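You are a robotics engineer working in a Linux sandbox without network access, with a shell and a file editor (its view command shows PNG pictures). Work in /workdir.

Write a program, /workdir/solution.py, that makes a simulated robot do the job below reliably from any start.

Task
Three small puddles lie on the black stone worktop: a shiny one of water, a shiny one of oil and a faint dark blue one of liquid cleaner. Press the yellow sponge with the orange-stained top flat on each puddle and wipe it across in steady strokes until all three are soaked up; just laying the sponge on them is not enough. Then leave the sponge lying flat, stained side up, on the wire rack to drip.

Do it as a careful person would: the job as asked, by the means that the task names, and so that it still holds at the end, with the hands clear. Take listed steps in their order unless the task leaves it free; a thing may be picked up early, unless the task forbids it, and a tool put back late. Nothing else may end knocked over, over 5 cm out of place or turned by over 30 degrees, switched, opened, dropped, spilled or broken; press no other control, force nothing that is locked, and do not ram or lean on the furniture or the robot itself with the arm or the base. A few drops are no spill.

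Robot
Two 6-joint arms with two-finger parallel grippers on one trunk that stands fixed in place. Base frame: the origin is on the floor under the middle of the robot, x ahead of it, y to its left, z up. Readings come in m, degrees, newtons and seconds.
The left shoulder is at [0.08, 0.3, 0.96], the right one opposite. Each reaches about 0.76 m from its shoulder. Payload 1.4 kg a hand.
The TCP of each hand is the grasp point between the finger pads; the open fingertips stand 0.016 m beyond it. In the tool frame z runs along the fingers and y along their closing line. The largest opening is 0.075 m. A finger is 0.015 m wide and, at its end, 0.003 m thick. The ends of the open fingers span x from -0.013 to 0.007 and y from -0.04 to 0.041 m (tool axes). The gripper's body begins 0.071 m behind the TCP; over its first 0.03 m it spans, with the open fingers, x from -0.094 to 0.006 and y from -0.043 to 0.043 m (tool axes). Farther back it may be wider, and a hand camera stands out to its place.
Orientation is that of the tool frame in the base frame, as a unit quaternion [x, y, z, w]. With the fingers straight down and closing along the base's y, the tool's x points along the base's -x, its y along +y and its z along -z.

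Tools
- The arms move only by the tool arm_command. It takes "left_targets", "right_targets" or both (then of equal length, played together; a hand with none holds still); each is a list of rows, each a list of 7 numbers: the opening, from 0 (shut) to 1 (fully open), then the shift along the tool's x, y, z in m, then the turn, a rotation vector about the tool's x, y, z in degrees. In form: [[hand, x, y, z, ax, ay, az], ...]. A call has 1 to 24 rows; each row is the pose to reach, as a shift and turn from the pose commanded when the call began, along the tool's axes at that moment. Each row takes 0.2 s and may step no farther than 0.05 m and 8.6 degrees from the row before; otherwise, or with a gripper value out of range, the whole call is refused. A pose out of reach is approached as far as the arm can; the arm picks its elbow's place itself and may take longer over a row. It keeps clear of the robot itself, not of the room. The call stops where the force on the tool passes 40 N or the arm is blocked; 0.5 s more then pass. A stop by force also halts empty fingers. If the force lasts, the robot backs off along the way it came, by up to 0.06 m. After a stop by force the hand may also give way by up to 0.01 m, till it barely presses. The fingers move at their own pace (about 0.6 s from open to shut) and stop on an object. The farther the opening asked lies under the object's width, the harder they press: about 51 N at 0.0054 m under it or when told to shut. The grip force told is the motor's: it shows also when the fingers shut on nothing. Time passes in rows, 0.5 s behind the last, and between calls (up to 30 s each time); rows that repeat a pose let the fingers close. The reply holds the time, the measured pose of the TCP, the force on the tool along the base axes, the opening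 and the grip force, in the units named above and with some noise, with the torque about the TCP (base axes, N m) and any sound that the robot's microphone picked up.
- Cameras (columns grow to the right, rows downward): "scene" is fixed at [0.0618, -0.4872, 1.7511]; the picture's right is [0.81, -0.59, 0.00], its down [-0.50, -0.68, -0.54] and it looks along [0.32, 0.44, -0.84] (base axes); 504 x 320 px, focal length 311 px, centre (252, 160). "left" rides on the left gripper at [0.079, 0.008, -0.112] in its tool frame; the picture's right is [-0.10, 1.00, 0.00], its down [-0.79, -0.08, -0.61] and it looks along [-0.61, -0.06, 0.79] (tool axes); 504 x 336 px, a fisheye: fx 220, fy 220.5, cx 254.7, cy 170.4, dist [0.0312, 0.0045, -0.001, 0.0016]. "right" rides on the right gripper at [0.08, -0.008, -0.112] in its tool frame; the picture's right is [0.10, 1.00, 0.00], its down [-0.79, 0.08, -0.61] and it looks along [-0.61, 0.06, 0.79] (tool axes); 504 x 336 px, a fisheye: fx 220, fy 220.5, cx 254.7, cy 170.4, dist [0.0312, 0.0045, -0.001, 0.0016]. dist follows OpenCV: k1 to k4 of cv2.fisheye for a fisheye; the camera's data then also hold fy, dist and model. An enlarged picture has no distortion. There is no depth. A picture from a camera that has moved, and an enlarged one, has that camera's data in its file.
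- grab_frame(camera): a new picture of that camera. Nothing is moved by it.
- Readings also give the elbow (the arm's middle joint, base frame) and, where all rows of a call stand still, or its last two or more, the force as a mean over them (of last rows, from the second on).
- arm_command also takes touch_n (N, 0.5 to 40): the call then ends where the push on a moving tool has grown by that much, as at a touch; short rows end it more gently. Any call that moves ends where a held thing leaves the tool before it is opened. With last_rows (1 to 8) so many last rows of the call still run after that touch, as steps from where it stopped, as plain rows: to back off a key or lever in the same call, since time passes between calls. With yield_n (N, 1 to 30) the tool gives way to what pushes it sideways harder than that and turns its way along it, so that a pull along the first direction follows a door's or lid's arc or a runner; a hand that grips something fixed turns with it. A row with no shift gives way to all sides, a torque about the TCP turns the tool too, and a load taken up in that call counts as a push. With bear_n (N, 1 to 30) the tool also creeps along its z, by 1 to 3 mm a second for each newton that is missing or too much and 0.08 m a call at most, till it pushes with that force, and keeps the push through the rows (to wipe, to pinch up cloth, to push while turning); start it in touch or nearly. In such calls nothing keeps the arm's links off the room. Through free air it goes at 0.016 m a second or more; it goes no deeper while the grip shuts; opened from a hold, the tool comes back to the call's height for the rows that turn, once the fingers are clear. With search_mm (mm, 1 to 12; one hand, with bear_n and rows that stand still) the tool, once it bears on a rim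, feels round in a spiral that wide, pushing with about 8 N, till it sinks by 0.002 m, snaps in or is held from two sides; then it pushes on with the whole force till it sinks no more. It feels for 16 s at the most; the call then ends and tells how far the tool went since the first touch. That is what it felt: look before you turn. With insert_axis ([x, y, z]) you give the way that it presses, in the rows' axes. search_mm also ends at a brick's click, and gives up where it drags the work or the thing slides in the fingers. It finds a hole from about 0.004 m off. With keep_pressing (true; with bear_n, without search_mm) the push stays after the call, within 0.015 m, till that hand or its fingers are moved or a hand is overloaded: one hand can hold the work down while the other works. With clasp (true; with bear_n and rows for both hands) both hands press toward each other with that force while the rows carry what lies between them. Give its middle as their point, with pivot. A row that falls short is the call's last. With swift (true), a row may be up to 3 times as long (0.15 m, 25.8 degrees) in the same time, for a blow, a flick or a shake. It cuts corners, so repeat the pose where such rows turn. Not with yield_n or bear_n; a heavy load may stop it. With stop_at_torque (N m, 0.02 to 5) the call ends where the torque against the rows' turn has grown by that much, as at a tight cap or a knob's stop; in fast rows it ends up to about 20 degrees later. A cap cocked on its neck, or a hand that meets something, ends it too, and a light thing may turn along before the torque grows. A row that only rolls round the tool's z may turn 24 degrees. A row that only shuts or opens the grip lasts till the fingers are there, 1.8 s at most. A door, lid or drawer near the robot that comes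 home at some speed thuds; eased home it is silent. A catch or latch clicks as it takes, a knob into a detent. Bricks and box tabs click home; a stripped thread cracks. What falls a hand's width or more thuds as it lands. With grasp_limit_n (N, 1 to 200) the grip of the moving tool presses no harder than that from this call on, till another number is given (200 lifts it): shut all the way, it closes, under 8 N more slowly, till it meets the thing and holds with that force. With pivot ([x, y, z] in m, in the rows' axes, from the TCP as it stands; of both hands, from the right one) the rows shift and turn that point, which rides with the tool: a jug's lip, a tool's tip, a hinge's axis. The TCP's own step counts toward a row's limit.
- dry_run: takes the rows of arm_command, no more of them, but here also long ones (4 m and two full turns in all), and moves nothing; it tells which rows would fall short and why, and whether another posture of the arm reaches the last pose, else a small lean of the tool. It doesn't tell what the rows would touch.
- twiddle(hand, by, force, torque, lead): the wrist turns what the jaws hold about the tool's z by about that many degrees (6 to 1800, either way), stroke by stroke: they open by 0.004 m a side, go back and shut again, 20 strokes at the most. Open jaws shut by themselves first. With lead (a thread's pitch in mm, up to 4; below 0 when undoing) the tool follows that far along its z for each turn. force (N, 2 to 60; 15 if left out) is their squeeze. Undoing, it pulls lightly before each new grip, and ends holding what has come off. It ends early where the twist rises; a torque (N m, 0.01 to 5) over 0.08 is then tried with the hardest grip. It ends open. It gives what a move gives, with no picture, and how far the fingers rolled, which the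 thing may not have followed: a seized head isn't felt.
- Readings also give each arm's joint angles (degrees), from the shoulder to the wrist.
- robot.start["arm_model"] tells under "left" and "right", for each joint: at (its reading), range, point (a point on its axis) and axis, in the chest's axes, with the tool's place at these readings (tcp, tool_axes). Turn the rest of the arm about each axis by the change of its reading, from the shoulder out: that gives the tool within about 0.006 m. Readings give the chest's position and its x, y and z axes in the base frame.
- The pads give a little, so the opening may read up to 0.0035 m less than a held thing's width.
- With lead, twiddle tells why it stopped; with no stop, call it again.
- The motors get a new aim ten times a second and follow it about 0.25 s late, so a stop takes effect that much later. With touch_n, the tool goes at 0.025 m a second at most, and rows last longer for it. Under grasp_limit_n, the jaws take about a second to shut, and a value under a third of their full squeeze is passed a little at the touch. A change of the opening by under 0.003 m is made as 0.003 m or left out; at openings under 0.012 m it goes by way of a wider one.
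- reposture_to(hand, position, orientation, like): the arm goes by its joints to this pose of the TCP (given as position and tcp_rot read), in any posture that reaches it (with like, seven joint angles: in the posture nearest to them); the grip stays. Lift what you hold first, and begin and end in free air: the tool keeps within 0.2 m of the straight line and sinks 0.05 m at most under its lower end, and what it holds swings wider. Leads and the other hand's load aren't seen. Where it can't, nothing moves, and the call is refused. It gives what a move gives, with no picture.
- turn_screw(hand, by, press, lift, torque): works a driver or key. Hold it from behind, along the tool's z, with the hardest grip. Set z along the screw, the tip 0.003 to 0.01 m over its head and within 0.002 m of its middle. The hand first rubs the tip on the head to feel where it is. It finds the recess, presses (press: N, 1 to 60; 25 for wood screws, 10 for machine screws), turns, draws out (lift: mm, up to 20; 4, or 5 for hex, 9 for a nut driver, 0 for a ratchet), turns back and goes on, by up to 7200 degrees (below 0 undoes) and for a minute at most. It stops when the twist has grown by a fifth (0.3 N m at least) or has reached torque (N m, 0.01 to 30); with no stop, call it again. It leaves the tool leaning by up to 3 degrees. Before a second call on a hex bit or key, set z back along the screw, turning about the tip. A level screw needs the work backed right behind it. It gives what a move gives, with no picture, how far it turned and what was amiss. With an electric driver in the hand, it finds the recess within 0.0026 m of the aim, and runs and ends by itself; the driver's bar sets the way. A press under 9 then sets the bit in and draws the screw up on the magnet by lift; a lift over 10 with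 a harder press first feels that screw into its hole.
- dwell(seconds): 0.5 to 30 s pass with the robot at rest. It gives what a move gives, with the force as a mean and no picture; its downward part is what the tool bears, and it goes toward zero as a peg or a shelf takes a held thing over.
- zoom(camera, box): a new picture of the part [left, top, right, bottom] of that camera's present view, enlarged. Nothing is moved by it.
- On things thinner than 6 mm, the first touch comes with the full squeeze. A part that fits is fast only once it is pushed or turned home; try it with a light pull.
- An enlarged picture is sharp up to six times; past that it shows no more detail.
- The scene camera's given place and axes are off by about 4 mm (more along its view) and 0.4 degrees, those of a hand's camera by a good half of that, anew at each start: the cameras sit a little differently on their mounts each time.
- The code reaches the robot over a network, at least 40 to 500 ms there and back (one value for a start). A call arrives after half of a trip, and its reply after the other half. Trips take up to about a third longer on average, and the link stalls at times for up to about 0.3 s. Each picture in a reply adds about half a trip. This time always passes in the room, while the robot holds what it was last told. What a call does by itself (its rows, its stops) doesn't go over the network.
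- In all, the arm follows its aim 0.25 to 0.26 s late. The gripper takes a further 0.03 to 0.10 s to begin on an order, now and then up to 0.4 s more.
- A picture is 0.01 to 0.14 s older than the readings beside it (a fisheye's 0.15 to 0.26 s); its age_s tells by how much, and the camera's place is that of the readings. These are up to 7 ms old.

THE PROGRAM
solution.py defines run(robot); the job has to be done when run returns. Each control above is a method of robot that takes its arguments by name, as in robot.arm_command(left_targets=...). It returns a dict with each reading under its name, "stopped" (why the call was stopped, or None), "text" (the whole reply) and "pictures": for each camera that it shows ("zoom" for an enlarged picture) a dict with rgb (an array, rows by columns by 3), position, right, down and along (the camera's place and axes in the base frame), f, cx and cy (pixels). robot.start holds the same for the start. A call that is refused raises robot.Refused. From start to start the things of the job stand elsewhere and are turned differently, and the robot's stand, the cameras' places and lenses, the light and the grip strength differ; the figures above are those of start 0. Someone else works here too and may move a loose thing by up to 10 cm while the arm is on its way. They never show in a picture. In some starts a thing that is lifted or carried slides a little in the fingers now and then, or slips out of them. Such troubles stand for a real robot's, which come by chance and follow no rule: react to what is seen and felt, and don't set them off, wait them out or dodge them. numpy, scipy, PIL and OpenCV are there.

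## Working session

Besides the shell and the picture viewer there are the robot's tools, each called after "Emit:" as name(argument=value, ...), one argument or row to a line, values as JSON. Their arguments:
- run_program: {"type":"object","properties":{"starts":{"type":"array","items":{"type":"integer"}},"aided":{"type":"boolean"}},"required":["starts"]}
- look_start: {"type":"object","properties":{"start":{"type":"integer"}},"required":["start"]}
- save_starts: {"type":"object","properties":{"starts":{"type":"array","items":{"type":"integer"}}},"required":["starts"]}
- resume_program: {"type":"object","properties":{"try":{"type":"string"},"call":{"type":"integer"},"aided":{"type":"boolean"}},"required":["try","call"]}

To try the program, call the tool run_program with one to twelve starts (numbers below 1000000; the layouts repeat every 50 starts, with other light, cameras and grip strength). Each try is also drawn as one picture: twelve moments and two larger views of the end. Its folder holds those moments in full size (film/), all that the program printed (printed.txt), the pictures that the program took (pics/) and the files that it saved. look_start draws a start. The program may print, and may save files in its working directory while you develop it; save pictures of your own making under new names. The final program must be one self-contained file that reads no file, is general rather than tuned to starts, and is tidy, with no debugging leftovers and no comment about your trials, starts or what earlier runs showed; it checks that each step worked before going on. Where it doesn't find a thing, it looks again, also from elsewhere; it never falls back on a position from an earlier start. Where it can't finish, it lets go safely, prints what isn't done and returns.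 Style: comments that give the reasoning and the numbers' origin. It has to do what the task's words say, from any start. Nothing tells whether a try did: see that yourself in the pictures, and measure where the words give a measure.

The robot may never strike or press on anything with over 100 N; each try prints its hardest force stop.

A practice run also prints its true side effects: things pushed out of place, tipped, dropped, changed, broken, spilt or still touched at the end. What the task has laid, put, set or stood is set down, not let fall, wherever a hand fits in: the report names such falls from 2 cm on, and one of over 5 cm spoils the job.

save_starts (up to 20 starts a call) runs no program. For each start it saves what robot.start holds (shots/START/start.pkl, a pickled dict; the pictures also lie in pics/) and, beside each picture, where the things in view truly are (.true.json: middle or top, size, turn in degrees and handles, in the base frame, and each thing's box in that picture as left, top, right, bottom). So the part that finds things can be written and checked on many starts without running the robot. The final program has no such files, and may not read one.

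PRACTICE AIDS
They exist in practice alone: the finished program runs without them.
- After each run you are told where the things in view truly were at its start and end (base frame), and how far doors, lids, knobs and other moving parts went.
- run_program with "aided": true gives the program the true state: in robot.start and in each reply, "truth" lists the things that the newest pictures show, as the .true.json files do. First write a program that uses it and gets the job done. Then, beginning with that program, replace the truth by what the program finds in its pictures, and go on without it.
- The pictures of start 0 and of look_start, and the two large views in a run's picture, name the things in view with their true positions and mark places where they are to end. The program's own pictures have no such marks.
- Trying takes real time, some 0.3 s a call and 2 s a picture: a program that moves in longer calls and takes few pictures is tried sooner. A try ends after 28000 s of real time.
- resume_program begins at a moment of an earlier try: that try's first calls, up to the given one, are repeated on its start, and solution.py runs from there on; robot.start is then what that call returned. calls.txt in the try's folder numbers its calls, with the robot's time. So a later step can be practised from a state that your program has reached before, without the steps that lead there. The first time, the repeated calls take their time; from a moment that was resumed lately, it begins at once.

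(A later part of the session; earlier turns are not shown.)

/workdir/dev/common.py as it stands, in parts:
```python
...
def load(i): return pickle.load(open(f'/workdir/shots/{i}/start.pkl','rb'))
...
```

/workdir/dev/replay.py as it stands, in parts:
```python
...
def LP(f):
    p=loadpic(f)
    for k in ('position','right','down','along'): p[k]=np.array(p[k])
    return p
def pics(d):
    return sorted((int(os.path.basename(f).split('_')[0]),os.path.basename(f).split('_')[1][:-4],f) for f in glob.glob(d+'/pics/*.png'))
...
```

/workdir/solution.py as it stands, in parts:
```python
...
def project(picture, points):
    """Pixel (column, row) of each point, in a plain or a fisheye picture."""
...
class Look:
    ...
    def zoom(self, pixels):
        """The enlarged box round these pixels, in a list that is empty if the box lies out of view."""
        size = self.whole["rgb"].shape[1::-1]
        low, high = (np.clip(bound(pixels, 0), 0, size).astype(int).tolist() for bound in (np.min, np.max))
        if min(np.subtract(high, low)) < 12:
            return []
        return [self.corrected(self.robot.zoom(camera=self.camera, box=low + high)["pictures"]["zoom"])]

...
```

```bash
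cd /workdir/dev; cat parts/b_sponge.py parts/c_map.py parts/dev.py
```

```text
# ---------------------------------------------------------------- the sponge in a picture


def sponge_shape(radius=0.006, bevel=0.002):
    """Points whose hull is the sponge: a box with rounded corners and bevelled edges."""
    core = SPONGE / 2 - [radius, radius, bevel]
    rounding = [[(radius - inset) * np.cos(a), (radius - inset) * np.sin(a), inset]
                for inset in (0, bevel) for a in np.radians([0, 30, 60, 90])]
    return np.vstack([box_corners(0, core + offset) for offset in rounding])


def blurred(image, sigma):
    return cv2.GaussianBlur(image.astype(np.float32), (0, 0), sigma)


def disc(size):
    return cv2.getStructuringElement(cv2.MORPH_ELLIPSE, (int(size) | 1,) * 2)


def pixels_per_metre(picture, point):
    return picture["f"] / ((point - picture["position"]) @ picture["along"])


def sponge_colours(rgb, blur):
    """How strongly each pixel shows one of the sponge's colours (0 if none), and whether that is yellow.

    The foam's yellow and the top's orange and green all lack blue, which stone and wire don't.
    Yellow has to be purer, because the foam casts a yellow glow on the stone round it.
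    """
    red, green, blue = np.moveaxis(blurred(rgb, blur), -1, 0)
    bright = np.maximum(red, green)
    chroma = np.where(bright > blue, bright - np.minimum(red, blue), 0)
    yellow = (green > 0.74 * red) & (green < 1.1 * red)
    return chroma * (chroma > np.maximum(25, np.where(yellow, 0.34, 0.25) * bright)), yellow


def sponge_mask(picture, centre):
    """The sponge's silhouette near the expected centre, or None."""
    px = pixels_per_metre(picture, centre)
    chroma, yellow = sponge_colours(picture["rgb"], max(0.6, 0.0004 * px))
    u, v = project(picture, centre)
    rows, cols = np.indices(chroma.shape)
    near = (np.hypot(cols - u, rows - v) < SPONGE[0] / 2 * px) & (chroma > 0)
    if near.sum() < 0.0005 * px**2:  # a tenth of the top
        return None
    # Set by the sponge's own colour, the level suits any light and leaves out its dim mirror image.
    mask = chroma > np.where(yellow, 0.45, 0.3) * np.percentile(chroma[near], 70)
    # Drop wires and specks (2 mm), bridge the dark seam under the top (7 mm), cut off tails (8 mm).
    mask = cv2.morphologyEx(mask.astype(np.uint8), cv2.MORPH_OPEN, disc(0.002 * px))
    mask = ndimage.binary_fill_holes(cv2.morphologyEx(mask, cv2.MORPH_CLOSE, disc(0.007 * px)))
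    labels, count = ndimage.label(cv2.morphologyEx(mask.astype(np.uint8), cv2.MORPH_OPEN, disc(0.008 * px)))
    if count == 0:
        return None
    return labels == 1 + np.argmax(ndimage.sum(near, labels, np.arange(1, count + 1)))


def outward_normals(hull):
    normal = (np.roll(hull, -1, 0) - hull)[:, ::-1] * [1, -1]
    return normal / (np.linalg.norm(normal, axis=1, keepdims=True) + 1e-9)


def colour_edges(colourful, hull, reach, count):
    """At `count` places round a hull, the point within `reach` pixels where colour fades most steeply."""
    along = np.r_[0, np.cumsum(np.linalg.norm(np.roll(hull, -1, 0) - hull, axis=1))]
    at = np.linspace(0, along[-1], count, endpoint=False)
    start = np.stack([np.interp(at, along, np.r_[line, line[0]]) for line in hull.T], -1)
    normal = outward_normals(hull)[np.searchsorted(along, at, "right") - 1]
    rays = start[:, None] + normal[:, None] * np.arange(-reach, reach, 0.25)[:, None]
    profile = ndimage.map_coordinates(colourful, [rays[..., 1] - 0.5, rays[..., 0] - 0.5], order=1, cval=np.nan)
    whole = np.isfinite(profile).all(1)
    return rays[whole, np.argmin(np.gradient(profile[whole], axis=1), 1)]


def fit_sponge(picture, mask, centre, rot, spread):
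    """Fits the sponge's shape to its outline, first to the mask's and then to the exact colour edges.

    `spread` is how far the pose may stray from the one given: three shifts and three turns.
    Returns the centre, the rotation and the share of the outline that fits within 1.5 mm.
    """
    shape, px, count = sponge_shape(), pixels_per_metre(picture, centre), 120
    origin = np.full(6, 10.0)  # away from zero, since the solver's steps are relative to the values

    def pose(x):
        x = (x - origin) * spread
        return centre + x[:3], spin(x[3:]) @ rot

    def hull_at(x):
        middle, axes = pose(x)
        return cv2.convexHull(project(picture, middle + shape @ axes.T).astype(np.float32))[:, 0].astype(float)

    def gaps(x, edge):
        hull = hull_at(x)
        normal = outward_normals(hull)
        return (edge @ normal.T - np.sum(hull * normal, 1)).max(1) / px

    def improve(x, edge, tolerance):
        def misfit(x):
            gap = gaps(x, edge) / tolerance  # weighed by its logarithm, a hidden stretch does little harm
            return np.r_[0.5 * np.sign(gap) * np.sqrt(np.log1p(gap**2)), x - origin]
        return least_squares(misfit, x, diff_step=1e-3, max_nfev=25).x

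    contours, _ = cv2.findContours(mask.astype(np.uint8), cv2.RETR_EXTERNAL, cv2.CHAIN_APPROX_NONE)
    edge = max(contours, key=len)[:, 0]
    edge = edge[np.all((edge > 0) & (edge < np.array(mask.shape[::-1]) - 1), axis=1)] + 0.5
    x = improve(origin, edge[::1 + len(edge) // count], 0.004)
    colourful = np.sqrt(np.ptp(blurred(picture["rgb"], max(1.0, 0.0005 * px)), axis=-1) + 10)
    for reach in (0.007, 0.004, 0.003):
        edge = colour_edges(colourful, hull_at(x), reach * px, count)
        x = improve(x, edge, reach / 4)
    return *pose(x), np.sum(np.abs(gaps(x, edge)) < 0.0015) / count


def sampled(picture, image, points):
    """An image's values where the picture shows a grid of points."""
    return cv2.remap(image.astype(np.float32), project(picture, points).astype(np.float32) - 0.5, None, cv2.INTER_CUBIC)


def stain_is_up(picture, mask, centre, rot):
    """Whether the upper face is more orange than the sides: the stain's hue lies about 12 degrees under the foam's."""
    corners = project(picture, centre + box_corners(SPONGE[2] / 2 * UP, SPONGE / 2 * [1, 1, 0]) @ rot.T)
    top = cv2.fillConvexPoly(np.zeros(mask.shape, np.uint8), cv2.convexHull(corners.astype(np.int32)), 1) > 0
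    red, green, blue = np.moveaxis(blurred(picture["rgb"], 1), -1, 0)
    hue = np.degrees(np.arctan2(np.sqrt(3) * (green - blue), 2 * red - green - blue))
    log("  hue step", np.median(hue[mask & ~top]) - np.median(hue[mask & top]))  # DEV
    return np.median(hue[mask & top]) < np.median(hue[mask & ~top]) - 2


def slopes(picture, image, line, way, steps):
    """How steeply an image changes along `way`, at each of the steps from each point of a line."""
    return np.gradient(sampled(picture, image, line[:, None] + steps[:, None] * way), axis=1)


def finger_offset(picture, pos, rot):
    """How far to the side a hand's camera sees its own open fingers, since it sits askew on its mount."""
    steps = np.arange(-0.007, 0.0071, 0.00025)
    z = np.arange(-0.03, 0.012, 0.001)
    offsets = []
    for y in (-OPENING / 2, OPENING / 2):
        edge = pos + np.c_[0.65 * z - 0.016, np.full_like(z, y), z] @ rot.T  # a finger's slanted inner edge
        slope = np.linalg.norm(slopes(picture, picture["rgb"], edge, rot[:, 1], steps), axis=-1)
        offsets.append(steps[np.argmax(np.median(slope, axis=0))])
    return np.mean(offsets) if np.ptp(offsets) < 0.004 else 0.0  # only if both fingers tell the same


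def fit_end(picture, centre, rot):
    """The sponge's centre as a hand's camera sees it from close behind, within 16 mm of the one given.

    From there the fingers and the mirror image spoil the outline, but the near end's yellow face is
    clear. Its two sides give the sideways place and, by their distance, the range; the seam
    under the top, 8 mm above the middle, gives the height.
    """
    red, green, blue = np.moveaxis(np.log(blurred(picture["rgb"], 0.8) + 8), -1, 0)
    foam = np.minimum(red, green)
    steps = np.arange(-0.016, 0.0161, 0.00025)
    seam = np.array([-SPONGE[0] / 2, 0, 0.008])

    def edge(image, middle, half, way):
        line = centre + (middle + np.linspace(-1, 1, 15)[:, None] * half) @ rot.T
        slope = np.median(slopes(picture, image, line, rot @ way, steps), axis=0)
        slope *= ndimage.gaussian_filter1d(slope, 16) < 0  # a fall has to last 4 mm, unlike the shadow under the foam
        STRENGTH.append(round(float(-slope.min()), 3))  # DEV
        if slope.min() > -0.012:  # the foam's edges fall by 0.03 to 0.1 a step, the stone's veins by under 0.01
            raise Setback("the sponge isn't in front of the hand's camera")
        return steps[np.argmin(slope)]

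    up = edge(foam, seam, [0, 0.015, 0], UP)
    # The sides are sought in the middle of the foam, 5 mm in from the end, where the rounded corners end.
    right, left = (edge(foam - blue, seam + [0.005, side * SPONGE[1] / 2, up - 0.011], 0.007 * UP, [0, side, 0])
                   for side in (-1, 1))
    seen = centre + rot @ (seam + [0, (left - right) / 2, up])
    scale = SPONGE[1] / (SPONGE[1] + left + right)
    return picture["position"] + (seen - picture["position"]) * scale - rot @ seam


# ---------------------------------------------------------------- the worktop from above

PITCH = 0.001                                   # cell of the top views, so their sizes in cells are millimetres
AREA = np.array([[0.30, 0.88], [-0.44, 0.46]])  # x and y range searched: a little more than the arms can reach


def map_points(height=TABLE):
    xs, ys = (np.arange(low, high, PITCH) for low, high in AREA)
    return np.stack([*np.meshgrid(xs, ys, indexing="ij"), np.full((len(xs), len(ys)), height)], -1)


def top_view(pictures, points):
    """The colour that the pictures show at each point, blended over their borders, and where they show any."""
    total, weight = np.zeros(points.shape, np.float32), np.zeros(points.shape[:2], np.float32)
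    for picture in pictures:
        pixel = project(picture, points).astype(np.float32) - 0.5
        inside = np.minimum(pixel, np.array(picture["rgb"].shape[1::-1]) - 1 - pixel).min(-1).clip(0, 20)
        total += inside[..., None] * cv2.remap(picture["rgb"], pixel, None, cv2.INTER_LINEAR)
        weight += inside
    return total / np.maximum(weight, 1e-6)[..., None], weight > 0


def brightness(rgb):
    """On a log scale, so that differences don't depend on the light; the 8 tames the grain in the dark."""
    return np.log(rgb.mean(-1) + 8)


def pattern(rgb, seen):
    """Joints, veins and puddles' edges, clipped so that a glare counts no more than they do."""
    detail = blurred(brightness(rgb), 3) - blurred(brightness(rgb), 12)
    return np.tanh(detail / 0.1) * ndimage.binary_erosion(seen, iterations=12)


def camera_error(pictures, reference):
    """The turn by which a hand camera's pose is misread, found by matching the scene camera's top view."""
    points = map_points()
    own = pattern(*top_view(pictures, points))
    camera = pictures[0]["position"]
    wanted = (pattern(reference.rgb, reference.covered) * reference.stone)[::5, ::5]
    rays = points[::5, ::5][wanted != 0] - camera
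    wanted = wanted[wanted != 0]

    def mismatch(error):
        places = along_ray(pictures[0], camera + rays @ spin(error).T, TABLE)[:, :2]
        return -wanted @ ndimage.map_coordinates(own, ((places - AREA[:, 0]) / PITCH).T, order=1)

    # The robot's description allows for 6 degrees.
    coarse = min(itertools.product(range(-6, 7), range(-6, 7), (-4, 0, 4)), key=mismatch)
    options = {"initial_simplex": coarse + np.eye(4, 3), "xatol": 0.05}
    log("aligned", minimize(mismatch, coarse, method="Nelder-Mead", options=options).x)  # DEV
    return spin(minimize(mismatch, coarse, method="Nelder-Mead", options=options).x)


class Rack:
    """The wire rack, by the middle of its top and the heading of its long side."""

    def __init__(self, centre, heading):
        self.centre, self.heading = centre, heading
        self.axes = turn("z", heading)

    def corners(self):
        return box_corners(self.centre - RACK[2] / 2 * UP, RACK / 2, self.heading)

    def inset(self, points):
        """How far points lie inside the rack's outline; negative outside."""
        local = (points - self.centre) @ self.axes
        return (RACK[:2] / 2 - np.abs(local[..., :2])).min(-1)

    def overlap(self, centre, heading):
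        """How far a sponge at this place reaches over the rack; negative if it is clear of it."""
        return self.inset(sponge_corners(centre, heading)).max()

    def props(self, centre, heading):
        """Whether a sponge at this place leans on the rim, by more than the 6 mm of its rounded corner."""
        return self.inset(centre) <= 0 and self.overlap(centre, heading) > 0.006

    def resting(self, centre, heading):
        """Height of the middle, and rotation, of a sponge that lies at this place."""
        if not self.props(centre, heading):
            return TABLE + RACK[2] * (self.inset(centre) > 0) + SPONGE[2] / 2, turn("z", heading)
        local = (centre - self.centre) @ self.axes
        side = np.argmax(np.abs(local[:2]) - RACK[:2] / 2)
        outward = self.axes[:, side] * np.sign(local[side])
        extent = ((sponge_corners(centre, heading) - centre) @ outward).max()
        slope = np.arctan2(RACK[2], extent - self.inset(centre))
        lean = spin(np.cross(UP, outward) * np.degrees(slope))
        return TABLE + extent * np.sin(slope) + SPONGE[2] / 2 * np.cos(slope), lean @ turn("z", heading)


def find_rack(pictures):
    """The rack-sized rectangle that is best filled with parallel wires, or None."""
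    view, seen = top_view(pictures, map_points(TABLE + RACK[2] - 0.0045))  # the rim's middle lies that much lower
    grey = blurred(brightness(view), 0.7)
    # A wire is under 7 mm wide and 40 % brighter than the stone; the gaps between wires are under 15 mm.
    wire = grey - cv2.morphologyEx(grey, cv2.MORPH_OPEN, np.ones((7, 7))) > 0.35
    grid = cv2.morphologyEx(wire.astype(np.uint8), cv2.MORPH_CLOSE, disc(15))
    # With their angle doubled, the slopes of parallel wires add up, while those of creases cancel out.
    down, across = np.gradient(grey)
    doubled = (down + 1j * across) ** 2
    lined = ndimage.gaussian_filter(doubled / (np.abs(doubled) + 0.003), 12)
    grid = np.where(seen, grid * np.clip(np.abs(lined) / 0.15, 0, 1) - 0.5, 0).astype(np.float32)
    main = np.degrees(np.angle(np.sum((lined**2)[grid > 0]))) / 4
    size = np.round(RACK[1::-1] / PITCH).astype(int)
    side = int(np.hypot(*grid.shape))
    best, rack = 0.15, None  # a whole rack scores about 0.5, bare stone under 0
    for heading in (main, main + 90):
        axes = turn("z", -heading)[:2, :2]
        to_map = np.c_[axes, (np.array(grid.shape[::-1]) - axes @ (side, side)) / 2]
        square = cv2.warpAffine(grid, to_map, (side, side), flags=cv2.WARP_INVERSE_MAP)
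        inner, outer = (cv2.boxFilter(square, -1, box.tolist(), normalize=False, borderType=cv2.BORDER_CONSTANT)
                        for box in (size, size + 30))
        _, score, _, at = cv2.minMaxLoc((2 * inner - outer) / size.prod())  # wires within, none just outside
        if score > best:
            middle = AREA[:, 0] + PITCH * (to_map @ [*at, 1])[::-1]
            best, rack = score, Rack(np.r_[middle, TABLE + RACK[2]], heading)
    log("rack", *([rack.centre, rack.heading, best] if rack else []))  # DEV
    return rack
def show(s,tag=''):
    z=s.rot[:,2]; y=s.rot[:,1]; r=s.reply
    dv=Rotation.from_matrix(s.rot@s.aim_rot.T).as_rotvec(degrees=True)
    log(f"  {s.hand[0]} t={r['clock']:.1f} p={np.round(s.pos,3).tolist()} off={np.round(1000*(s.pos-s.aim_pos)).astype(int).tolist()} rot={np.round(dv).astype(int).tolist()} tilt={np.degrees(np.arccos(-z[2])):.0f} hd={np.degrees(np.arctan2(-y[0],y[1])):.0f} F={s.force.tolist()} w={s.width} gf={s.grip_force}"+(f" STOP {r['stopped']}" if r['stopped'] else ''))
def tr(r,name='sponge'):
    for t in r.get('truth',[]):
        if t['name']==name and 'centre' in t: return t
def true_pose(t):
    c=np.array(t['corners'])[:,:2]; e=c[0]-c[1]; f=c[1]-c[2]
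    if np.linalg.norm(f)>np.linalg.norm(e): e=f
    h=np.degrees(np.arctan2(e[1],e[0])); h=(h+60)%180-60
    return np.array(t['centre']),h
def zoom_at(robot,c,half,hz=0.0):
    sc=robot.start['pictures']['scene']
    uv=project(sc,[np.array(c)+[a*half,b*half,d*hz] for a in(-1,1) for b in(-1,1) for d in (-1,1)])
    box=[int(max(0,uv[:,0].min())),int(max(0,uv[:,1].min())),int(min(504,uv[:,0].max())),int(min(320,uv[:,1].max()))]
    if box[2]-box[0]<10 or box[3]-box[1]<10: return {}
    return robot.zoom(camera='scene',box=box)
def peek(robot,a,half=0.07,c=None):
    r=zoom_at(robot,a.pos if c is None else c,half,0.02); t=tr(r)
    if t: log('     truth',t['centre'],round(true_pose(t)[1],1),t['top_z'],[c[2] for c in t['corners']],'rel',np.round(np.array(t['centre'])-a.pos,4))
    return r

def log(*a):
    with open('log.txt','a') as f: print(*[np.round(np.asarray(x,float),4).tolist() if isinstance(x,(np.ndarray,float,np.floating)) else x for x in a],file=f)
def truth_now(robot,name='sponge'):
    if 'truth' not in robot.start: return ''
    T=robot.grab_frame(camera='scene')
    if name!='sponge': return [(t['top'],t['yaw']) for t in T['truth'] if t['name']==name and 'top' in t]
    return truth_of(T)
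def truth_of(T):
    t=tr(T)
    return (t['centre'],round(float(true_pose(t)[1]),1),t['top_z']) if t else None
STRENGTH=[]
```

```bash
cd /workdir/dev; cat parts/d_puddle.py parts/e_scene.py; cat cl_set.py lg.sh ends.py r2.py r3.py
```

```text
# ---------------------------------------------------------------- the puddles

# The least step in its sign (see View) by which a liquid has to stand out from the stone round it:
# about 40 % of the step that it usually makes, and above the stone's own mottling.
LIQUIDS = {"water": 0.12, "oil": 0.025, "cleaner": 0.12}
UNSEEN = -9.0  # below any sign's value, so it sorts first


def circle(radius, count):
    angles = 2 * np.pi * np.arange(count) / count
    return np.round(radius / PITCH * np.c_[np.cos(angles), np.sin(angles)]).astype(int)


class View:
    """One camera's top view of the worktop, with a sign of each liquid in each cell."""

    def __init__(self, pictures, things):
        self.points = map_points()
        self.rgb, self.covered = top_view(pictures, self.points)
        smooth = blurred(cv2.medianBlur(self.rgb.round().astype(np.uint8), 9), 2)  # without specks and joints
        red, green, blue = np.moveaxis(np.log(smooth + 8), -1, 0)
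        light = (red + green + blue) / 3
        self.redness = red - green
        # Water is paler than the stone, oil yellower and a little darker, and the cleaner bluer.
        self.signs = {"water": light, "oil": (red + 2 * green) / 3 - blue - 0.1 * light, "cleaner": blue - red}
        # Things hide the stone behind them, and their mirror images tint it in front of them.
        hidden = np.zeros(light.shape, np.uint8)
        for corners in things:
            flat = along_ray(pictures[0], np.vstack([corners, corners * [1, 1, -1] + 2 * TABLE * UP]), TABLE)
            cells = ((flat[:, :2] - AREA[:, 0]) / PITCH)[:, ::-1].astype(np.int32)
            cv2.fillConvexPoly(hidden, cv2.convexHull(cells), 1)
        seen = self.covered & (cv2.dilate(hidden, np.ones((9, 9))) == 0)
        # Tape, cups and glare are over 2.5 times as bright as the stone; no puddle is.
        self.stone = seen & (light < np.percentile(light[seen], 25) + np.log(2.5))

    def near(self, cell, radius):
        return np.linalg.norm(self.points - self.points[cell], axis=-1) < radius

    def samples(self, liquid, rows, cols):
        """Sorted signs within and round a puddle at these cells; the puddles measure 6 to 9 cm across."""
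        pad = 60
        signs = np.pad(np.where(self.stone, self.signs[liquid], UNSEEN), pad, constant_values=UNSEEN)
        within = np.vstack([circle(0.008, 6), circle(0.016, 10), circle(0.022, 14)])
        return [np.sort(signs[np.add.outer(rows + pad, ring[:, 0]), np.add.outer(cols + pad, ring[:, 1])], -1)
                for ring in (within, circle(0.052, 36))]

    def spots(self, liquid):
        """All that looks like a puddle of this liquid."""
        rows, cols = np.mgrid[:self.stone.shape[0]:3, :self.stone.shape[1]:3]
        within, around = self.samples(liquid, rows, cols)
        # Three quarters of the inside have to beat nearly all of the ring, half of which has to be in view.
        score = np.where(around[..., 18] > UNSEEN, within[..., 7] - around[..., -5], UNSEEN)
        peaks = (score == ndimage.maximum_filter(score, 21)) & (score > LIQUIDS[liquid])
        spots = [Spot(self, liquid, *peak) for peak in zip(score[peaks], zip(rows[peaks], cols[peaks]))]
        # A puddle covers well over 10 cm2, and none is redder than the stone, as an orange thing's mirror image is.
        return [spot for spot in spots if len(spot.points) * PITCH**2 > 0.001 and np.median(self.redness[spot.wet])
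                < np.median(self.redness[self.stone & self.near(spot.cell, 0.1)]) + 0.1]


class Spot:
    """A puddle as one view shows it."""

    def __init__(self, view, liquid, score, cell):
        self.view, self.liquid, self.score, self.cell = view, liquid, score, cell
        within, self.around = (np.median(signs[signs > UNSEEN]) for signs in view.samples(liquid, *cell))
        self.contrast = within - self.around
        wet = (view.signs[liquid] > self.around + 0.4 * self.contrast) & view.stone & view.near(cell, 0.06)
        labels, _ = ndimage.label(ndimage.binary_opening(wet, np.ones((5, 5))))
        self.wet = np.isin(labels, labels[view.near(cell, 0.025)]) & (labels > 0)
        self.points = view.points[self.wet]

    def compare(self, later):
        """The cells that are wet in a later view from the same place, and those that can be judged at all.

        Judging by the change cancels the stone's mottling: a wet cell has kept its sign, or has
        gained it because the sponge pushed liquid there. The strokes reach 10 cm from the middle.
        """
        judged = self.view.stone & later.stone & self.view.near(self.cell, 0.1)
        ring = judged & ~self.view.near(self.cell, 0.06)
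        first, now = self.view.signs[self.liquid], later.signs[self.liquid]
        now = now - (np.median((now - first)[ring]) if ring.any() else 0)  # the exposure may have changed
        change = (now - first) / self.contrast
        wet = np.where(self.wet, change > -0.3, change > 0.5) & (now > self.around + 0.5 * self.contrast)
        return wet & judged, judged


def agreed(spots):
    """The clearest two spots that different views show at one place, or None; a glare shifts with the view."""
    pairs = [(a, b) for a, b in itertools.combinations(spots, 2)
             if a.view is not b.view and np.linalg.norm(a.points.mean(0) - b.points.mean(0)) < 0.025]
    return max(pairs, key=lambda pair: min(spot.score for spot in pair), default=None)


def remains_of(pair, later_views):
    """What is left of a puddle, in patches at least 7 mm wide."""
    wet, judged = np.swapaxes([spot.compare(later_views[spot.view]) for spot in pair], 0, 1)
    # Where the puddle lay one view will do if the other doesn't deny it; elsewhere the
    # sponge's yellow glow can pass for oil, so there it takes both.
    left = np.where(pair[0].wet | pair[1].wet, wet.any(0) & ~(judged & ~wet).any(0), wet.all(0))
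    return pair[0].view.points[ndimage.binary_opening(left, np.ones((7, 7)))]


# ---------------------------------------------------------------- looking

# Where the hands look from, in turn: hand, bearing from its shoulder, distance from it, tilt.
VIEWPOINTS = [("right", 10, 0.365, 24), ("right", 31, 0.405, 28), ("left", -10, 0.365, 24), ("left", -31, 0.405, 28)]


class Look:
    """What a camera sees from where it stands now: its whole picture and enlarged tiles of it."""

    def __init__(self, robot, camera):
        self.robot, self.camera = robot, camera
        self.whole = robot.grab_frame(camera=camera)["pictures"][camera]
        self.tiles = []
        self.error = np.eye(3)

    def corrected(self, picture):
        return {**picture, **{axis: self.error.T @ picture[axis] for axis in ("right", "down", "along")}}

    def correct(self, error):
        self.error = error
        self.whole, *self.tiles = map(self.corrected, [self.whole, *self.tiles])

    def zoom(self, pixels):
        """The enlarged box round these pixels, in a list that is empty if the box lies out of view."""
        size = self.whole["rgb"].shape[1::-1]
        low, high = (np.clip(bound(pixels, 0), 0, size).astype(int).tolist() for bound in (np.min, np.max))
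        if min(np.subtract(high, low)) < 12:
            return []
        return [self.corrected(self.robot.zoom(camera=self.camera, box=low + high)["pictures"]["zoom"])]

    def close_up(self, centre, half):
        return self.zoom(project(self.whole, box_corners(centre, half)))


def orange_patches(picture):
    """Middles of the orange patches that could be the sponge's top, the likeliest first."""
    points = map_points(TABLE + SPONGE[2])
    rgb, _ = top_view([picture], points)
    chroma, yellow = sponge_colours(rgb, 1.5)
    labels, count = ndimage.label(ndimage.binary_opening((chroma > 0.35 * rgb[..., 0]) & ~yellow, np.ones((7, 7))))
    patches = [points[labels == label] for label in range(1, count + 1)]
    # The stain covers about three quarters of the top, and most of it may be hidden.
    sizes = [len(patch) * PITCH**2 / (0.75 * SPONGE[0] * SPONGE[1]) for patch in patches]
    return [patches[i].mean(0) for i in np.argsort(np.abs(np.log(sizes))) if 0.15 < sizes[i] < 2.5]


def find_sponge(look, rack):
    """Centre and heading of the sponge, if it lies stained side up, or None."""
    spread = [0.02, 0.02, 0.01, 0.5, 0.5, 40]
    best, sponge = 0.7, None  # nine tenths of the sponge's outline fit, under two thirds of a cloth's or a cup's
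    for patch in orange_patches(look.whole)[:3]:
        centre = patch - SPONGE[2] / 2 * UP
        for close in look.close_up(centre, [0.08, 0.08, 0.025]):
            mask = sponge_mask(close, centre)
            if mask is None:
                continue
            fits = [fit_sponge(close, mask, centre, turn("z", heading), spread) for heading in (0, 60, 120)]
            centre, rot, share = max(fits, key=lambda fit: fit[2])
            # One picture gives a ray, not a depth. What the sponge rests on fixes its height and lean.
            for _ in range(2):
                height, rot = rack.resting(centre, heading_of(rot))
                centre, rot, share = fit_sponge(close, mask, along_ray(close, centre, height), rot, spread)
                centre = along_ray(close, centre, height)
            log("scene fit", centre, heading_of(rot), share, rack.props(centre, heading_of(rot)))  # DEV
            if share > best and stain_is_up(close, mask, centre, rot):
                best, sponge = share, (centre, heading_of(rot))
    return sponge


class Scene:
    """What is known of the worktop. All places are as the scene camera sees them."""

    def __init__(self, robot, arms):
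        self.robot, self.arms = robot, arms
        self.overview = self.rack = self.sponge = None
        self.front = None  # the rack's near edge as first seen: the worktop reaches at least that near
        self.camera_errors = {}
        self.first_views = []

    def things(self):
        return ([self.rack.corners()] if self.rack else []) + ([sponge_corners(*self.sponge)] if self.sponge else [])

    def stand_back(self, but=None):
        for arm in self.arms.values():
            if arm is not but:
                arm.stand_back()

    def looks(self):
        """The scene camera's last look and then, for as long as the caller asks, new ones from the hands."""
        yield self.overview
        for viewpoint in VIEWPOINTS:
            hand, bearing, distance, tilt = viewpoint
            arm = self.arms[hand]
            self.stand_back(but=arm)
            arm.opening = 1.0
            arm.swing_to(bearing)
            arm.move(arm.linkage.base + distance * unit(bearing) + (TABLE + 0.2) * UP,
                     tool_rotation(-15 * arm.outward, tilt), settle=2)
            look = Look(self.robot, hand)
            for left in (70, 235):  # the half of the picture that the fingers leave free
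                look.tiles += look.zoom([(left, 0), (left + 200, 165)])
            # Reckoned once, while the puddles are there to match; the arm comes back to the same posture.
            if viewpoint not in self.camera_errors:
                self.camera_errors[viewpoint] = camera_error(look.tiles, View(self.overview.tiles, self.things()))
            look.correct(self.camera_errors[viewpoint])
            yield look

    def survey(self):
        """Finds the rack and the sponge anew, from elsewhere too if the scene camera doesn't show them."""
        self.stand_back()
        self.overview = Look(self.robot, "scene")
        half = np.ptp(AREA, axis=1) / [4, 6]  # in 2 by 3 tiles, wires and puddles' edges are sharp
        for tile in itertools.product((1, 3), (1, 3, 5)):
            self.overview.tiles += self.overview.close_up([*AREA[:, 0] + half * tile, TABLE], [*half, 0])
        log("survey", truth_now(self.robot))  # DEV
        self.rack = self.sponge = None
        for look in self.looks():
            self.rack = self.rack or find_rack(look.tiles)
            self.sponge = self.rack and find_sponge(look, self.rack)
            if self.sponge:
                self.front = self.front or self.rack.corners()[:, 0].min()
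                return self.stand_back()  # a hand that has looked would be in the other one's way
        raise GiveUp("no sponge is to be seen lying stained side up" if self.rack else "no rack is to be seen")

    def check_rack(self):
        """As long as the rack stays put, the scene camera shows its wires in the very same pixels."""
        x, y = np.meshgrid(np.linspace(-0.5, 0.5, 120), np.linspace(-0.5, 0.5, 80), indexing="ij")
        points = self.rack.centre + (np.stack([x, y, 0 * x], -1) * RACK) @ self.rack.axes.T
        wires = []
        for picture in self.overview.whole, Look(self.robot, "scene").whole:
            grey = brightness(picture["rgb"])
            wires.append(sampled(picture, grey - blurred(grey, 2), points).reshape(3, -1))
        # The arm may hide some of the rack, so one unchanged third of it is enough.
        log("rack same", np.array([np.corrcoef(*third)[0, 1] for third in zip(*wires)]))  # DEV
        if max(np.corrcoef(*third)[0, 1] for third in zip(*wires)) < 0.5:
            raise Setback("the rack has been moved")

    def views(self):
        self.survey()
        return (View(look.tiles, self.things()) for look in self.looks())

    def find_puddles(self, liquids):
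        """For each of the liquids that is found, the two spots that agree on it."""
        self.first_views, puddles = [], {}
        spots = {liquid: [] for liquid in liquids}
        for view in self.views():
            self.first_views.append(view)
            for liquid in liquids:
                spots[liquid] += view.spots(liquid)
                puddles[liquid] = agreed(spots[liquid])
            if all(puddles.values()):
                break
        for liquid, pair in puddles.items():  # DEV
            log("puddle", liquid, [(self.first_views.index(s.view), round(float(s.score), 3), np.round(s.points.mean(0)[:2] - self.rack.centre[:2] + [0.6, 0.16], 3).tolist(), np.round(np.ptp(s.points, axis=0)[:2], 3).tolist()) for s in pair or []])  # DEV
        return {liquid: pair for liquid, pair in puddles.items() if pair}

    def still_wet(self, puddles):
        """The wet points of each puddle of which more than a few drops (1 cm2, a fiftieth) are left."""
        later_views = dict(zip(self.first_views, self.views()))
        remains = {liquid: remains_of(pair, later_views) for liquid, pair in puddles.items()}
        log("remains", {liquid: len(points) for liquid, points in remains.items()})  # DEV
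        return {liquid: points for liquid, points in remains.items() if len(points) * PITCH**2 > 0.0001}
# collect the pictures taken by clinging_side: the k-th picture belongs to the k-th grab_frame/zoom call
from replay import *
out=[]
for d in runs(sys.argv[1]):
    calls=[l.split() for l in open(d+'/calls.txt')]; L=open(d+'/log.txt').read().splitlines()
    P=[p for p in pics(d) if p[0]>0]; frames=[c for c in calls if c[3] in('grab_frame','zoom')]
    assert len(P)==len(frames),(len(P),len(frames))
    for i,l in enumerate(L):
        if l.startswith('  cling -1'):
            t=float(re.search(r't=(\S+)',L[i-1])[1]); k=next(k for k,c in enumerate(frames) if float(c[1])>=t-0.051)
            out.append((d[-3:],P[k][2],P[k][1],float(re.search(r' w=(\S+)',L[i-1])[1]),L[i-2].startswith('CLINGS') or L[i-3].startswith('CLINGS'),float(re.search(r'tilt=(\S+)',L[i-1])[1])))
pickle.dump(out,open('cling.pkl','wb')); print(len(out))
ims=[]
for o in out[:48]:
    im=np.ascontiguousarray(LP(o[1])['rgb'][10:190,165:375]); cv2.putText(im,o[0]+(' again' if o[4] else '')+f' t{o[5]:.0f}',(3,12),0,0.4,(0,255,255),1); ims.append(im)
save('../view/a.png',tile(ims,8))
# lg.sh RUN [pattern] : the log without move lines
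for d in /workdir/runs/$1*; do echo "== $d"; grep -v '^  [lr] t' $d/log.txt | grep -E "${2:-.}" | cut -c1-${3:-170}; done
# ends.py RUNS [cols] : top view of the first and the last survey of each run
from replay import *
import replay
ims=[]
for d in runs(sys.argv[1]):
    P=[p for p in pics(d) if p[0]>0]; code=''.join({'zoom':'z','scene':'s'}.get(p[1],'h') for p in P)
    M=list(re.finditer(r's(z{5,6})',code)); s=int(d.split('start')[1])
    T=json.load(open(f'../shots/{s%50}/pics/000_scene.true.json'))['things']; rk=[t for t in T if 'rack' in t['name']][0]['top']
    replay.AREA=np.array([[rk[0]-0.27,rk[0]+0.09],[rk[1]-0.42,rk[1]+0.14]])
    for m in ([M[0],M[-1]] if len(sys.argv)>3 else [M[-1]]):
        im,ok=top_view([LP(p[2]) for p in P[m.start(1):m.end(1)]],map_points())
        v=np.ascontiguousarray(gam(np.clip(im*1.5,0,255),0.8)[::-1,::-1])[:358,:558].copy(); cv2.putText(v,str(s),(3,14),0,0.5,(255,255,0),1); ims.append(v)
save('../view/a.png',tile(ims,int(sys.argv[2]) if len(sys.argv)>2 else 3))


def run(robot):
    import pickle
    st=pickle.load(open('/workdir/shots/%d/start.pkl'%LAY,'rb')) if 'arm_model' not in robot.start else robot.start
    robot.start['arm_model']=st['arm_model']
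    a=Arm(robot,'right'); T=lambda tag:print(tag,truth_of(robot.zoom(camera='scene',box=[150,70,330,190])),np.round(a.pos,3))
    T('start'); side=clinging_side(a); print('side',side)
    low=np.array(LOW)-np.array(OFF)+0.005*side*a.rot[:,1]
    a.move(low,speed=0.05); T('down'); withdraw(a); T('up')


def run(robot):
    import pickle
    st=pickle.load(open('/workdir/shots/%d/start.pkl'%LAY,'rb')) if 'arm_model' not in robot.start else robot.start
    robot.start['arm_model']=st['arm_model']
    a=Arm(robot,'right'); T=lambda tag:print(tag,truth_of(robot.zoom(camera='scene',box=[150,70,330,190])),np.round(a.pos,3))
    T('start'); side=clinging_side(a); print('side',side)
    low=np.array(LOW)-np.array(OFF)+0.005*side*a.rot[:,1]
    a.move(low,speed=0.05); T('down'); withdraw(a); T('up')
LAY=48; LOW=[0.577,0.021,0.922]; OFF=[-0.001,-0.005,0.016]
```

```bash
cd /workdir/dev; ls /workdir/runs | tail -30; ls /workdir/runs/049_start412; tail -70 /workdir/runs/049_start412/log.txt | cut -c1-220
```

```text
037_start348
038_start302
038_start307
038_start319
038_start345
039_start307
040_start307
041_start307
042_start307
043_start307
044_start307
044_start317
044_start319
044_start348
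045_start348
046_start348
047_start348
048_start348
049_start400
049_start401
049_start403
049_start406
049_start407
049_start412
049_start417
049_start419
049_start428
049_start438
049_start445
049_start448
calls.txt
film
film.png
log.txt
pics
printed.txt
solution.py
  r t=484.9 p=[0.469, -0.317, 0.952] off=[-2, 1, -3] rot=[0, 0, 0] tilt=46 hd=1 F=[-4.1, 1.3, -0.1] w=0.075 gf=0.1
  end [-0.0069, -0.0022, -0.0005] [-0.0832, -0.0003, 0.0085] [0.073, 0.035, 0.05]
  r t=487.2 p=[0.489, -0.317, 0.962] off=[2, 0, 0] rot=[0, -1, 0] tilt=47 hd=1 F=[-4.1, 0.1, -1.3] w=0.075 gf=0.1
  end [-0.0069, -0.0009, -0.0015] [-0.0625, -0.0018, 0.0183] [0.072, 0.043, 0.056]
  r t=489.5 p=[0.508, -0.316, 0.962] off=[2, -1, 1] rot=[0, -1, 0] tilt=47 hd=1 F=[-4.7, -0.3, -1.8] w=0.075 gf=0.1
  end [-0.0053, 0.0008, -0.0036] [-0.0452, -0.0029, 0.0185] [0.079, 0.051, 0.055]
  r t=491.9 p=[0.53, -0.312, 0.96] off=[1, 0, 2] rot=[0, -1, 0] tilt=47 hd=1 F=[-4.5, -1.4, -1.3] w=0.075 gf=0.0
  end [-0.0053, 0.001, -0.0056] [-0.0228, 0.0005, 0.0172] [0.086, 0.062, 0.06]
  r t=494.4 p=[0.553, -0.312, 0.96] off=[1, 0, 2] rot=[0, -1, 0] tilt=47 hd=1 F=[-4.2, -0.1, -1.7] w=0.075 gf=0.0
  end [-0.0046, 0.0014, -0.0079] [-0.0009, -0.0004, 0.0174] [0.093, 0.087, 0.074]
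  r t=496.5 p=[0.555, -0.311, 0.955] off=[2, 0, 6] rot=[0, -1, 0] tilt=47 hd=1 F=[-0.6, -1.3, 2.5] w=0.075 gf=0.0
  end [-0.0053, 0.0013, -0.0083] [0.0011, 0.0005, 0.0136] [0.094, 0.086, 0.071]
  r t=498.5 p=[0.554, -0.311, 0.945] off=[1, 0, 5] rot=[0, -1, 0] tilt=47 hd=1 F=[-1.1, -0.6, 0.8] w=0.075 gf=0.0
  end [-0.0057, 0.0009, -0.0087] [0.0004, 0.0005, 0.004] [0.102, 0.079, 0.072]
  r t=500.6 p=[0.555, -0.311, 0.941] off=[1, 0, 5] rot=[0, -1, 0] tilt=47 hd=1 F=[-0.2, -0.3, 1.8] w=0.075 gf=0.0
  end [-0.0057, 0.0004, -0.009] [0.001, 0.0006, 0.0003] [0.103, 0.076, 0.074]
entered
  r t=502.8 p=[0.558, -0.311, 0.943] off=[4, 0, 7] rot=[0, -1, 0] tilt=47 hd=1 F=[-0.2, -0.5, 2.2] w=0.0352 gf=9.1
gripped 0.0352 9.1 [-0.001, 0.0036, 0.0154]
  r t=504.8 p=[0.555, -0.311, 0.947] off=[1, 0, -5] rot=[0, 0, 0] tilt=46 hd=1 F=[-5.6, 0.3, -3.1] w=0.035 gf=8.5
  r t=505.9 p=[0.552, -0.311, 0.952] off=[-1, 0, -12] rot=[0, 1, 0] tilt=45 hd=1 F=[1.4, -0.5, -2.5] w=0.0348 gf=8.4
  r t=506.9 p=[0.554, -0.311, 0.96] off=[0, 0, -12] rot=[0, 1, 0] tilt=45 hd=1 F=[1.3, -0.4, -2.2] w=0.0348 gf=8.3
slid [0.0011, -0.0003, -0.0052] [0.069, 0.07, 0.064]
  r t=508.8 p=[0.551, -0.264, 0.964] off=[1, -2, -8] rot=[0, 1, 0] tilt=45 hd=6 F=[4.3, -0.8, 0.1] w=0.0348 gf=8.8
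slid [0.0018, 0.0003, -0.0055] [0.071, 0.059, 0.056]
  r t=510.6 p=[0.545, -0.216, 0.964] off=[1, -1, -8] rot=[0, 1, 0] tilt=45 hd=10 F=[-0.1, -0.7, -1.1] w=0.0348 gf=8.5
slid [0.0011, -0.0, -0.0052] [0.067, 0.064, 0.054]
  r t=512.5 p=[0.539, -0.167, 0.971] off=[-1, -1, -1] rot=[0, 0, 0] tilt=46 hd=14 F=[-6.4, -2.1, -0.9] w=0.0348 gf=8.3
slid [0.0018, 0.0, -0.0055] [0.078, 0.067, 0.051]
  r t=513.9 p=[0.541, -0.166, 0.965] off=[1, 0, 4] rot=[0, 0, 0] tilt=47 hd=15 F=[3.5, -0.3, 3.1] w=0.0348 gf=8.4
  r t=514.9 p=[0.541, -0.166, 0.958] off=[1, 0, 3] rot=[0, 0, 0] tilt=46 hd=15 F=[0.0, -0.3, 0.3] w=0.0348 gf=8.4
  r t=516.3 p=[0.534, -0.12, 0.955] off=[0, -2, 0] rot=[0, 0, 0] tilt=46 hd=19 F=[-5.6, -3.0, -2.7] w=0.0348 gf=8.3
slid [0.0014, 0.0001, -0.0053] [0.076, 0.069, 0.053]
  r t=518.3 p=[0.53, -0.071, 0.956] off=[1, -1, 1] rot=[0, 0, 0] tilt=46 hd=23 F=[-5.6, -2.7, -2.6] w=0.0348 gf=8.4
  r t=519.5 p=[0.53, -0.071, 0.976] off=[0, -1, -6] rot=[0, 1, 0] tilt=45 hd=23 F=[-3.1, -2.1, -2.7] w=0.0348 gf=8.0
  r t=520.5 p=[0.531, -0.07, 0.987] off=[2, -1, -3] rot=[0, 0, 0] tilt=46 hd=23 F=[2.4, 0.6, -1.0] w=0.0348 gf=8.9
slid [0.0014, 0.0001, -0.0053] [0.067, 0.067, 0.052]
  r t=522.3 p=[0.524, -0.024, 0.991] off=[0, -2, 2] rot=[0, 0, 0] tilt=46 hd=28 F=[-2.9, -1.5, -0.6] w=0.0348 gf=7.9
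slid [0.0014, -0.0001, -0.0051] [0.071, 0.064, 0.05]
  r t=523.9 p=[0.525, -0.023, 0.988] off=[1, -1, 6] rot=[0, 0, 0] tilt=46 hd=28 F=[-0.8, -1.0, 0.4] w=0.0348 gf=8.6
  r t=525.3 p=[0.52, 0.026, 0.983] off=[2, 0, 1] rot=[0, 0, 0] tilt=46 hd=32 F=[-8.7, -6.3, -3.4] w=0.0348 gf=8.1
slid [0.0025, -0.0002, -0.0057] [0.07, 0.062, 0.057]
  r t=527.2 p=[0.516, 0.074, 0.983] off=[2, -1, 2] rot=[0, 0, -1] tilt=46 hd=36 F=[-7.2, -7.5, -4.4] w=0.0348 gf=8.1
slid [0.0032, 0.0004, -0.006] [0.06, 0.057, 0.045]
  r t=529.1 p=[0.51, 0.121, 0.981] off=[2, -2, -1] rot=[0, 0, -1] tilt=46 hd=40 F=[-9.8, -10.9, -5.2] w=0.0348 gf=8.0
set down [0.5135, 0.1228, 0.935] 40
  r t=530.3 p=[0.513, 0.124, 0.968] off=[5, 1, 10] rot=[1, -1, -1] tilt=47 hd=40 F=[7.2, 6.2, 5.8] w=0.0352 gf=9.1
  r t=531.4 p=[0.516, 0.127, 0.965] off=[8, 4, 17] rot=[2, -2, -1] tilt=49 hd=40 F=[6.9, 5.9, 5.3] w=0.0352 gf=9.5
  r t=532.4 p=[0.518, 0.129, 0.963] off=[10, 5, 23] rot=[2, -2, 0] tilt=49 hd=40 F=[6.4, 5.5, 6.9] w=0.0352 gf=10.2
  r t=533.4 p=[0.518, 0.128, 0.963] off=[9, 5, 29] rot=[3, -3, -1] tilt=50 hd=40 F=[4.9, 4.4, 6.7] w=0.0352 gf=9.5
  r t=535.1 p=[0.518, 0.127, 0.958] off=[9, 4, 24] rot=[2, -2, -1] tilt=50 hd=40 F=[0.3, -0.1, 3.6] w=0.075 gf=0.1
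  r t=538.9 p=[0.51, 0.12, 1.003] off=[2, -3, -1] rot=[0, 0, -1] tilt=46 hd=40 F=[-14.6, -14.1, -10.3] w=0.075 gf=0.2
  cling -1 [6.0744, 9.2589]
CLINGS -1
  r t=542.4 p=[0.511, 0.117, 0.928] off=[-1, -2, -6] rot=[-1, 1, -1] tilt=45 hd=40 F=[8.3, 8.5, 5.7] w=0.075 gf=0.0
  r t=546.2 p=[0.507, 0.113, 0.993] off=[-4, -6, -11] rot=[-1, 2, -1] tilt=44 hd=40 F=[-9.2, -7.0, -3.3] w=0.075 gf=0.0
  cling -1 [13.3227, 20.345]
CLINGS -1
  r t=549.3 p=[0.515, 0.116, 0.931] off=[-1, 1, -3] rot=[0, 1, -1] tilt=45 hd=40 F=[7.3, 7.9, 6.3] w=0.075 gf=0.1
  r t=553.1 p=[0.51, 0.109, 0.992] off=[-5, -6, -12] rot=[-1, 2, -1] tilt=44 hd=40 F=[-7.5, -6.7, -3.4] w=0.075 gf=0.0
  cling -1 [19.1881, 22.7027]
  cling 1 [11.4791, 13.9911]
  r t=559.1 p=[0.247, -0.507, 1.049] off=[-3, -1, 9] rot=[-2, 2, 0] tilt=12 hd=-47 F=[0.7, 0.2, -0.4] w=0.075 gf=0.1
  r t=560.7 p=[0.152, -0.563, 1.055] off=[-4, 1, 15] rot=[-1, 2, 0] tilt=13 hd=-70 F=[2.5, -2.4, -0.1] w=0.075 gf=0.1
survey ([0.528, 0.115, 0.935], 41.4, 0.95)
rack [0.5997, 0.1505, 0.918] 0.1386 0.4414
scene fit [0.5298, 0.1083, 0.935] 40.7348 0.9667 False
  hue step 17.5663
scene fit [0.8387, -0.3393, 0.917] 159.8978 0.2167 False
inset 0.0331
```

```bash
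cd /workdir/dev; tail -32 /workdir/runs/049_start412/calls.txt | cut -c1-150; cat /workdir/runs/049_start412/printed.txt | tail; cat r1.py; sed -n 1,60p replay.py
```

```text
383 522.7 s grab_frame
384 523.9 s arm_command
385 525.3 s arm_command
386 525.6 s grab_frame
387 527.2 s arm_command
388 527.5 s grab_frame
389 529.1 s arm_command
390 530.3 s arm_command
391 531.4 s arm_command
392 532.4 s arm_command
393 533.4 s arm_command
394 535.1 s arm_command
395 538.9 s arm_command
396 539.3 s grab_frame
397 542.4 s arm_command
398 546.2 s arm_command
399 546.7 s grab_frame
400 549.3 s arm_command
401 553.1 s arm_command
402 553.4 s grab_frame
403 559.1 s arm_command
404 560.7 s arm_command
405 561.1 s grab_frame
406 561.5 s zoom
407 562.0 s zoom
408 562.4 s zoom
409 562.8 s zoom
410 563.3 s zoom
411 563.7 s zoom
412 564.1 s grab_frame
413 565.0 s zoom
414 565.6 s zoom
import numpy as np
from scipy.spatial.transform import Rotation as R
def T(robot,tag):
    r=robot.zoom(camera='scene',box=[150,70,330,190]); robot.zoom(camera='right',box=[160,20,380,200])
    t=[t for t in r['truth'] if t['name']=='sponge' and 'centre' in t]
    print(tag,[(x['centre'],x['top_z']) for x in t])
def run(robot):
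    rot=R.from_quat(robot.start['right_tcp_rot']).as_matrix(); p0=np.array(robot.start['right_position']); T(robot,'start')
    for d in STEPS:
        r=robot.arm_command(right_targets=[[1,*(rot.T@np.array(x)/1000),0,0,0] for x in d]); T(robot,f'{d[-1]} -> {np.round(1000*(r["right_position"]-p0)).tolist()}')
# offline replay of the looking steps from a run's pictures
import glob,os,pickle,sys,json,re,time
from common import loadpic,tile,save,gam
for f in ['a_base','dev','b_sponge','c_map','d_puddle','e_scene','f_grip','g_job']: exec(open(f'parts/{f}.py').read())
LOG=[]
def log(*a): LOG.append([np.round(np.asarray(x,float),4).tolist() if isinstance(x,(np.ndarray,float,np.floating)) else x for x in a])
def LP(f):
    p=loadpic(f)
    for k in ('position','right','down','along'): p[k]=np.array(p[k])
    return p
def pics(d):
    return sorted((int(os.path.basename(f).split('_')[0]),os.path.basename(f).split('_')[1][:-4],f) for f in glob.glob(d+'/pics/*.png'))
def runs(a): return sorted(g for x in a.split(',') for g in glob.glob(f'../runs/{x}*'))
def looks(d):
    """(scene tiles, scene frame, sponge zoom, [hand zoom pairs]) for every survey"""
    P=[p for p in pics(d) if p[0]>0]; out=[]
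    code=''.join({'zoom':'z','scene':'s'}.get(p[1],'h') for p in P)
    old=int(os.path.basename(d)[:3])<25
    for m in re.finditer(r'(z{5,6})s*(s)(z)s*((?:hzz)*)' if old else r'(s)(z{5,6}?)s?(z)((?:hzz)*|$)(?!z)',code):
        t,s=(1,2) if old else (2,1)
        out.append(([p[2] for p in P[m.start(t):m.end(t)]],P[m.start(s)][2],P[m.start(3)][2],[[P[k+1][2],P[k+2][2]] for k in range(m.start(4),m.end(4),3)]))
    return out
class FakeLook:
    def __init__(s,whole,close): s.whole=LP(whole); s.close=LP(close)
    def close_up(s,c,h): return [s.close]
def corr(p,e): return {**p,**{a:e.T@p[a] for a in('right','down','along')}}
def views_of(look,errors):
    tiles=[LP(f) for f in look[0]]; rack=find_rack(tiles); sp=find_sponge(FakeLook(look[1],look[2]),rack); things=[rack.corners(),sponge_corners(*sp)]
    V=[View(tiles,things)]
    for n,h in enumerate(look[3]):
        ps=[LP(f) for f in h]
        if n not in errors: errors[n]=camera_error(ps,V[0])
        V.append(View([corr(p,errors[n]) for p in ps],things))
    return V,rack,sp
```

```bash
cd /workdir/dev; cat > r4.py <<'EOF'
import numpy as np
from scipy.spatial.transform import Rotation as R
def T(robot,tag,r0=None):
    r=robot.zoom(camera='scene',box=[165,85,265,165]); robot.grab_frame(camera='right'); robot.zoom(camera='left',box=[100,20,400,220])
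    print(tag,np.round(r.get('right_position',[0]),3),[(x['name'],x.get('centre',x.get('top')),x.get('top_z'),[c[2] for c in x.get('corners',[])]) for x in r['truth'] if x['name']=='sponge' or 'rack' in x['name']])
def run(robot):
    rot=R.from_quat(robot.start['right_tcp_rot']).as_matrix(); p0=np.array(robot.start['right_position']); T(robot,'start')
    print(robot.start['text'][:900])
    for d in [[(0,0,5),(0,0,10),(0,0,15),(0,0,20),(0,0,25)]]*4:
        r=robot.arm_command(right_targets=[[1,*(rot.T@np.array(x)/1000),0,0,0] for x in d]); T(robot,f'{d[-1]} -> {np.round(1000*(r["right_position"]-p0)).tolist()} {r["right_wrist_force"]}')
EOF
cp r4.py ../solution.py
python - <<'EOF'
from replay import *
import pickle
st=pickle.load(open('../shots/12/start.pkl','rb')); print(project(st['pictures']['scene'],np.array([[0.52,0.12,0.93],[0.4,0.02,0.95]])))
EOF
```

```text
[[341.68711213 179.31525119]
 [295.40704198 161.42591166]]
```

```bash
cd /workdir/dev; python - <<'EOF'
from replay import *
d='../runs/049_start412'
P=pics(d); s=[p for p in P if p[1]=='scene'][-1]; p=LP(s[2])
print(project(p,np.array([[0.52,0.12,0.93],[0.4,0.02,0.95],[0.6,0.2,0.9],[0.6,0.02,0.9],[0.4,0.2,0.9]])))
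EOF
```

```text
[[275.34615883 167.11280933]
 [231.96630267 194.08494648]
 [299.04918458 152.79079727]
 [312.77225446 201.03973859]
 [227.36295822 158.26098093]]
```

```bash
cd /workdir/dev; sed -i 's/box=\[165,85,265,165\]/box=[210,120,320,210]/' r4.py; cp r4.py ../solution.py
```

```text
(no output)
```

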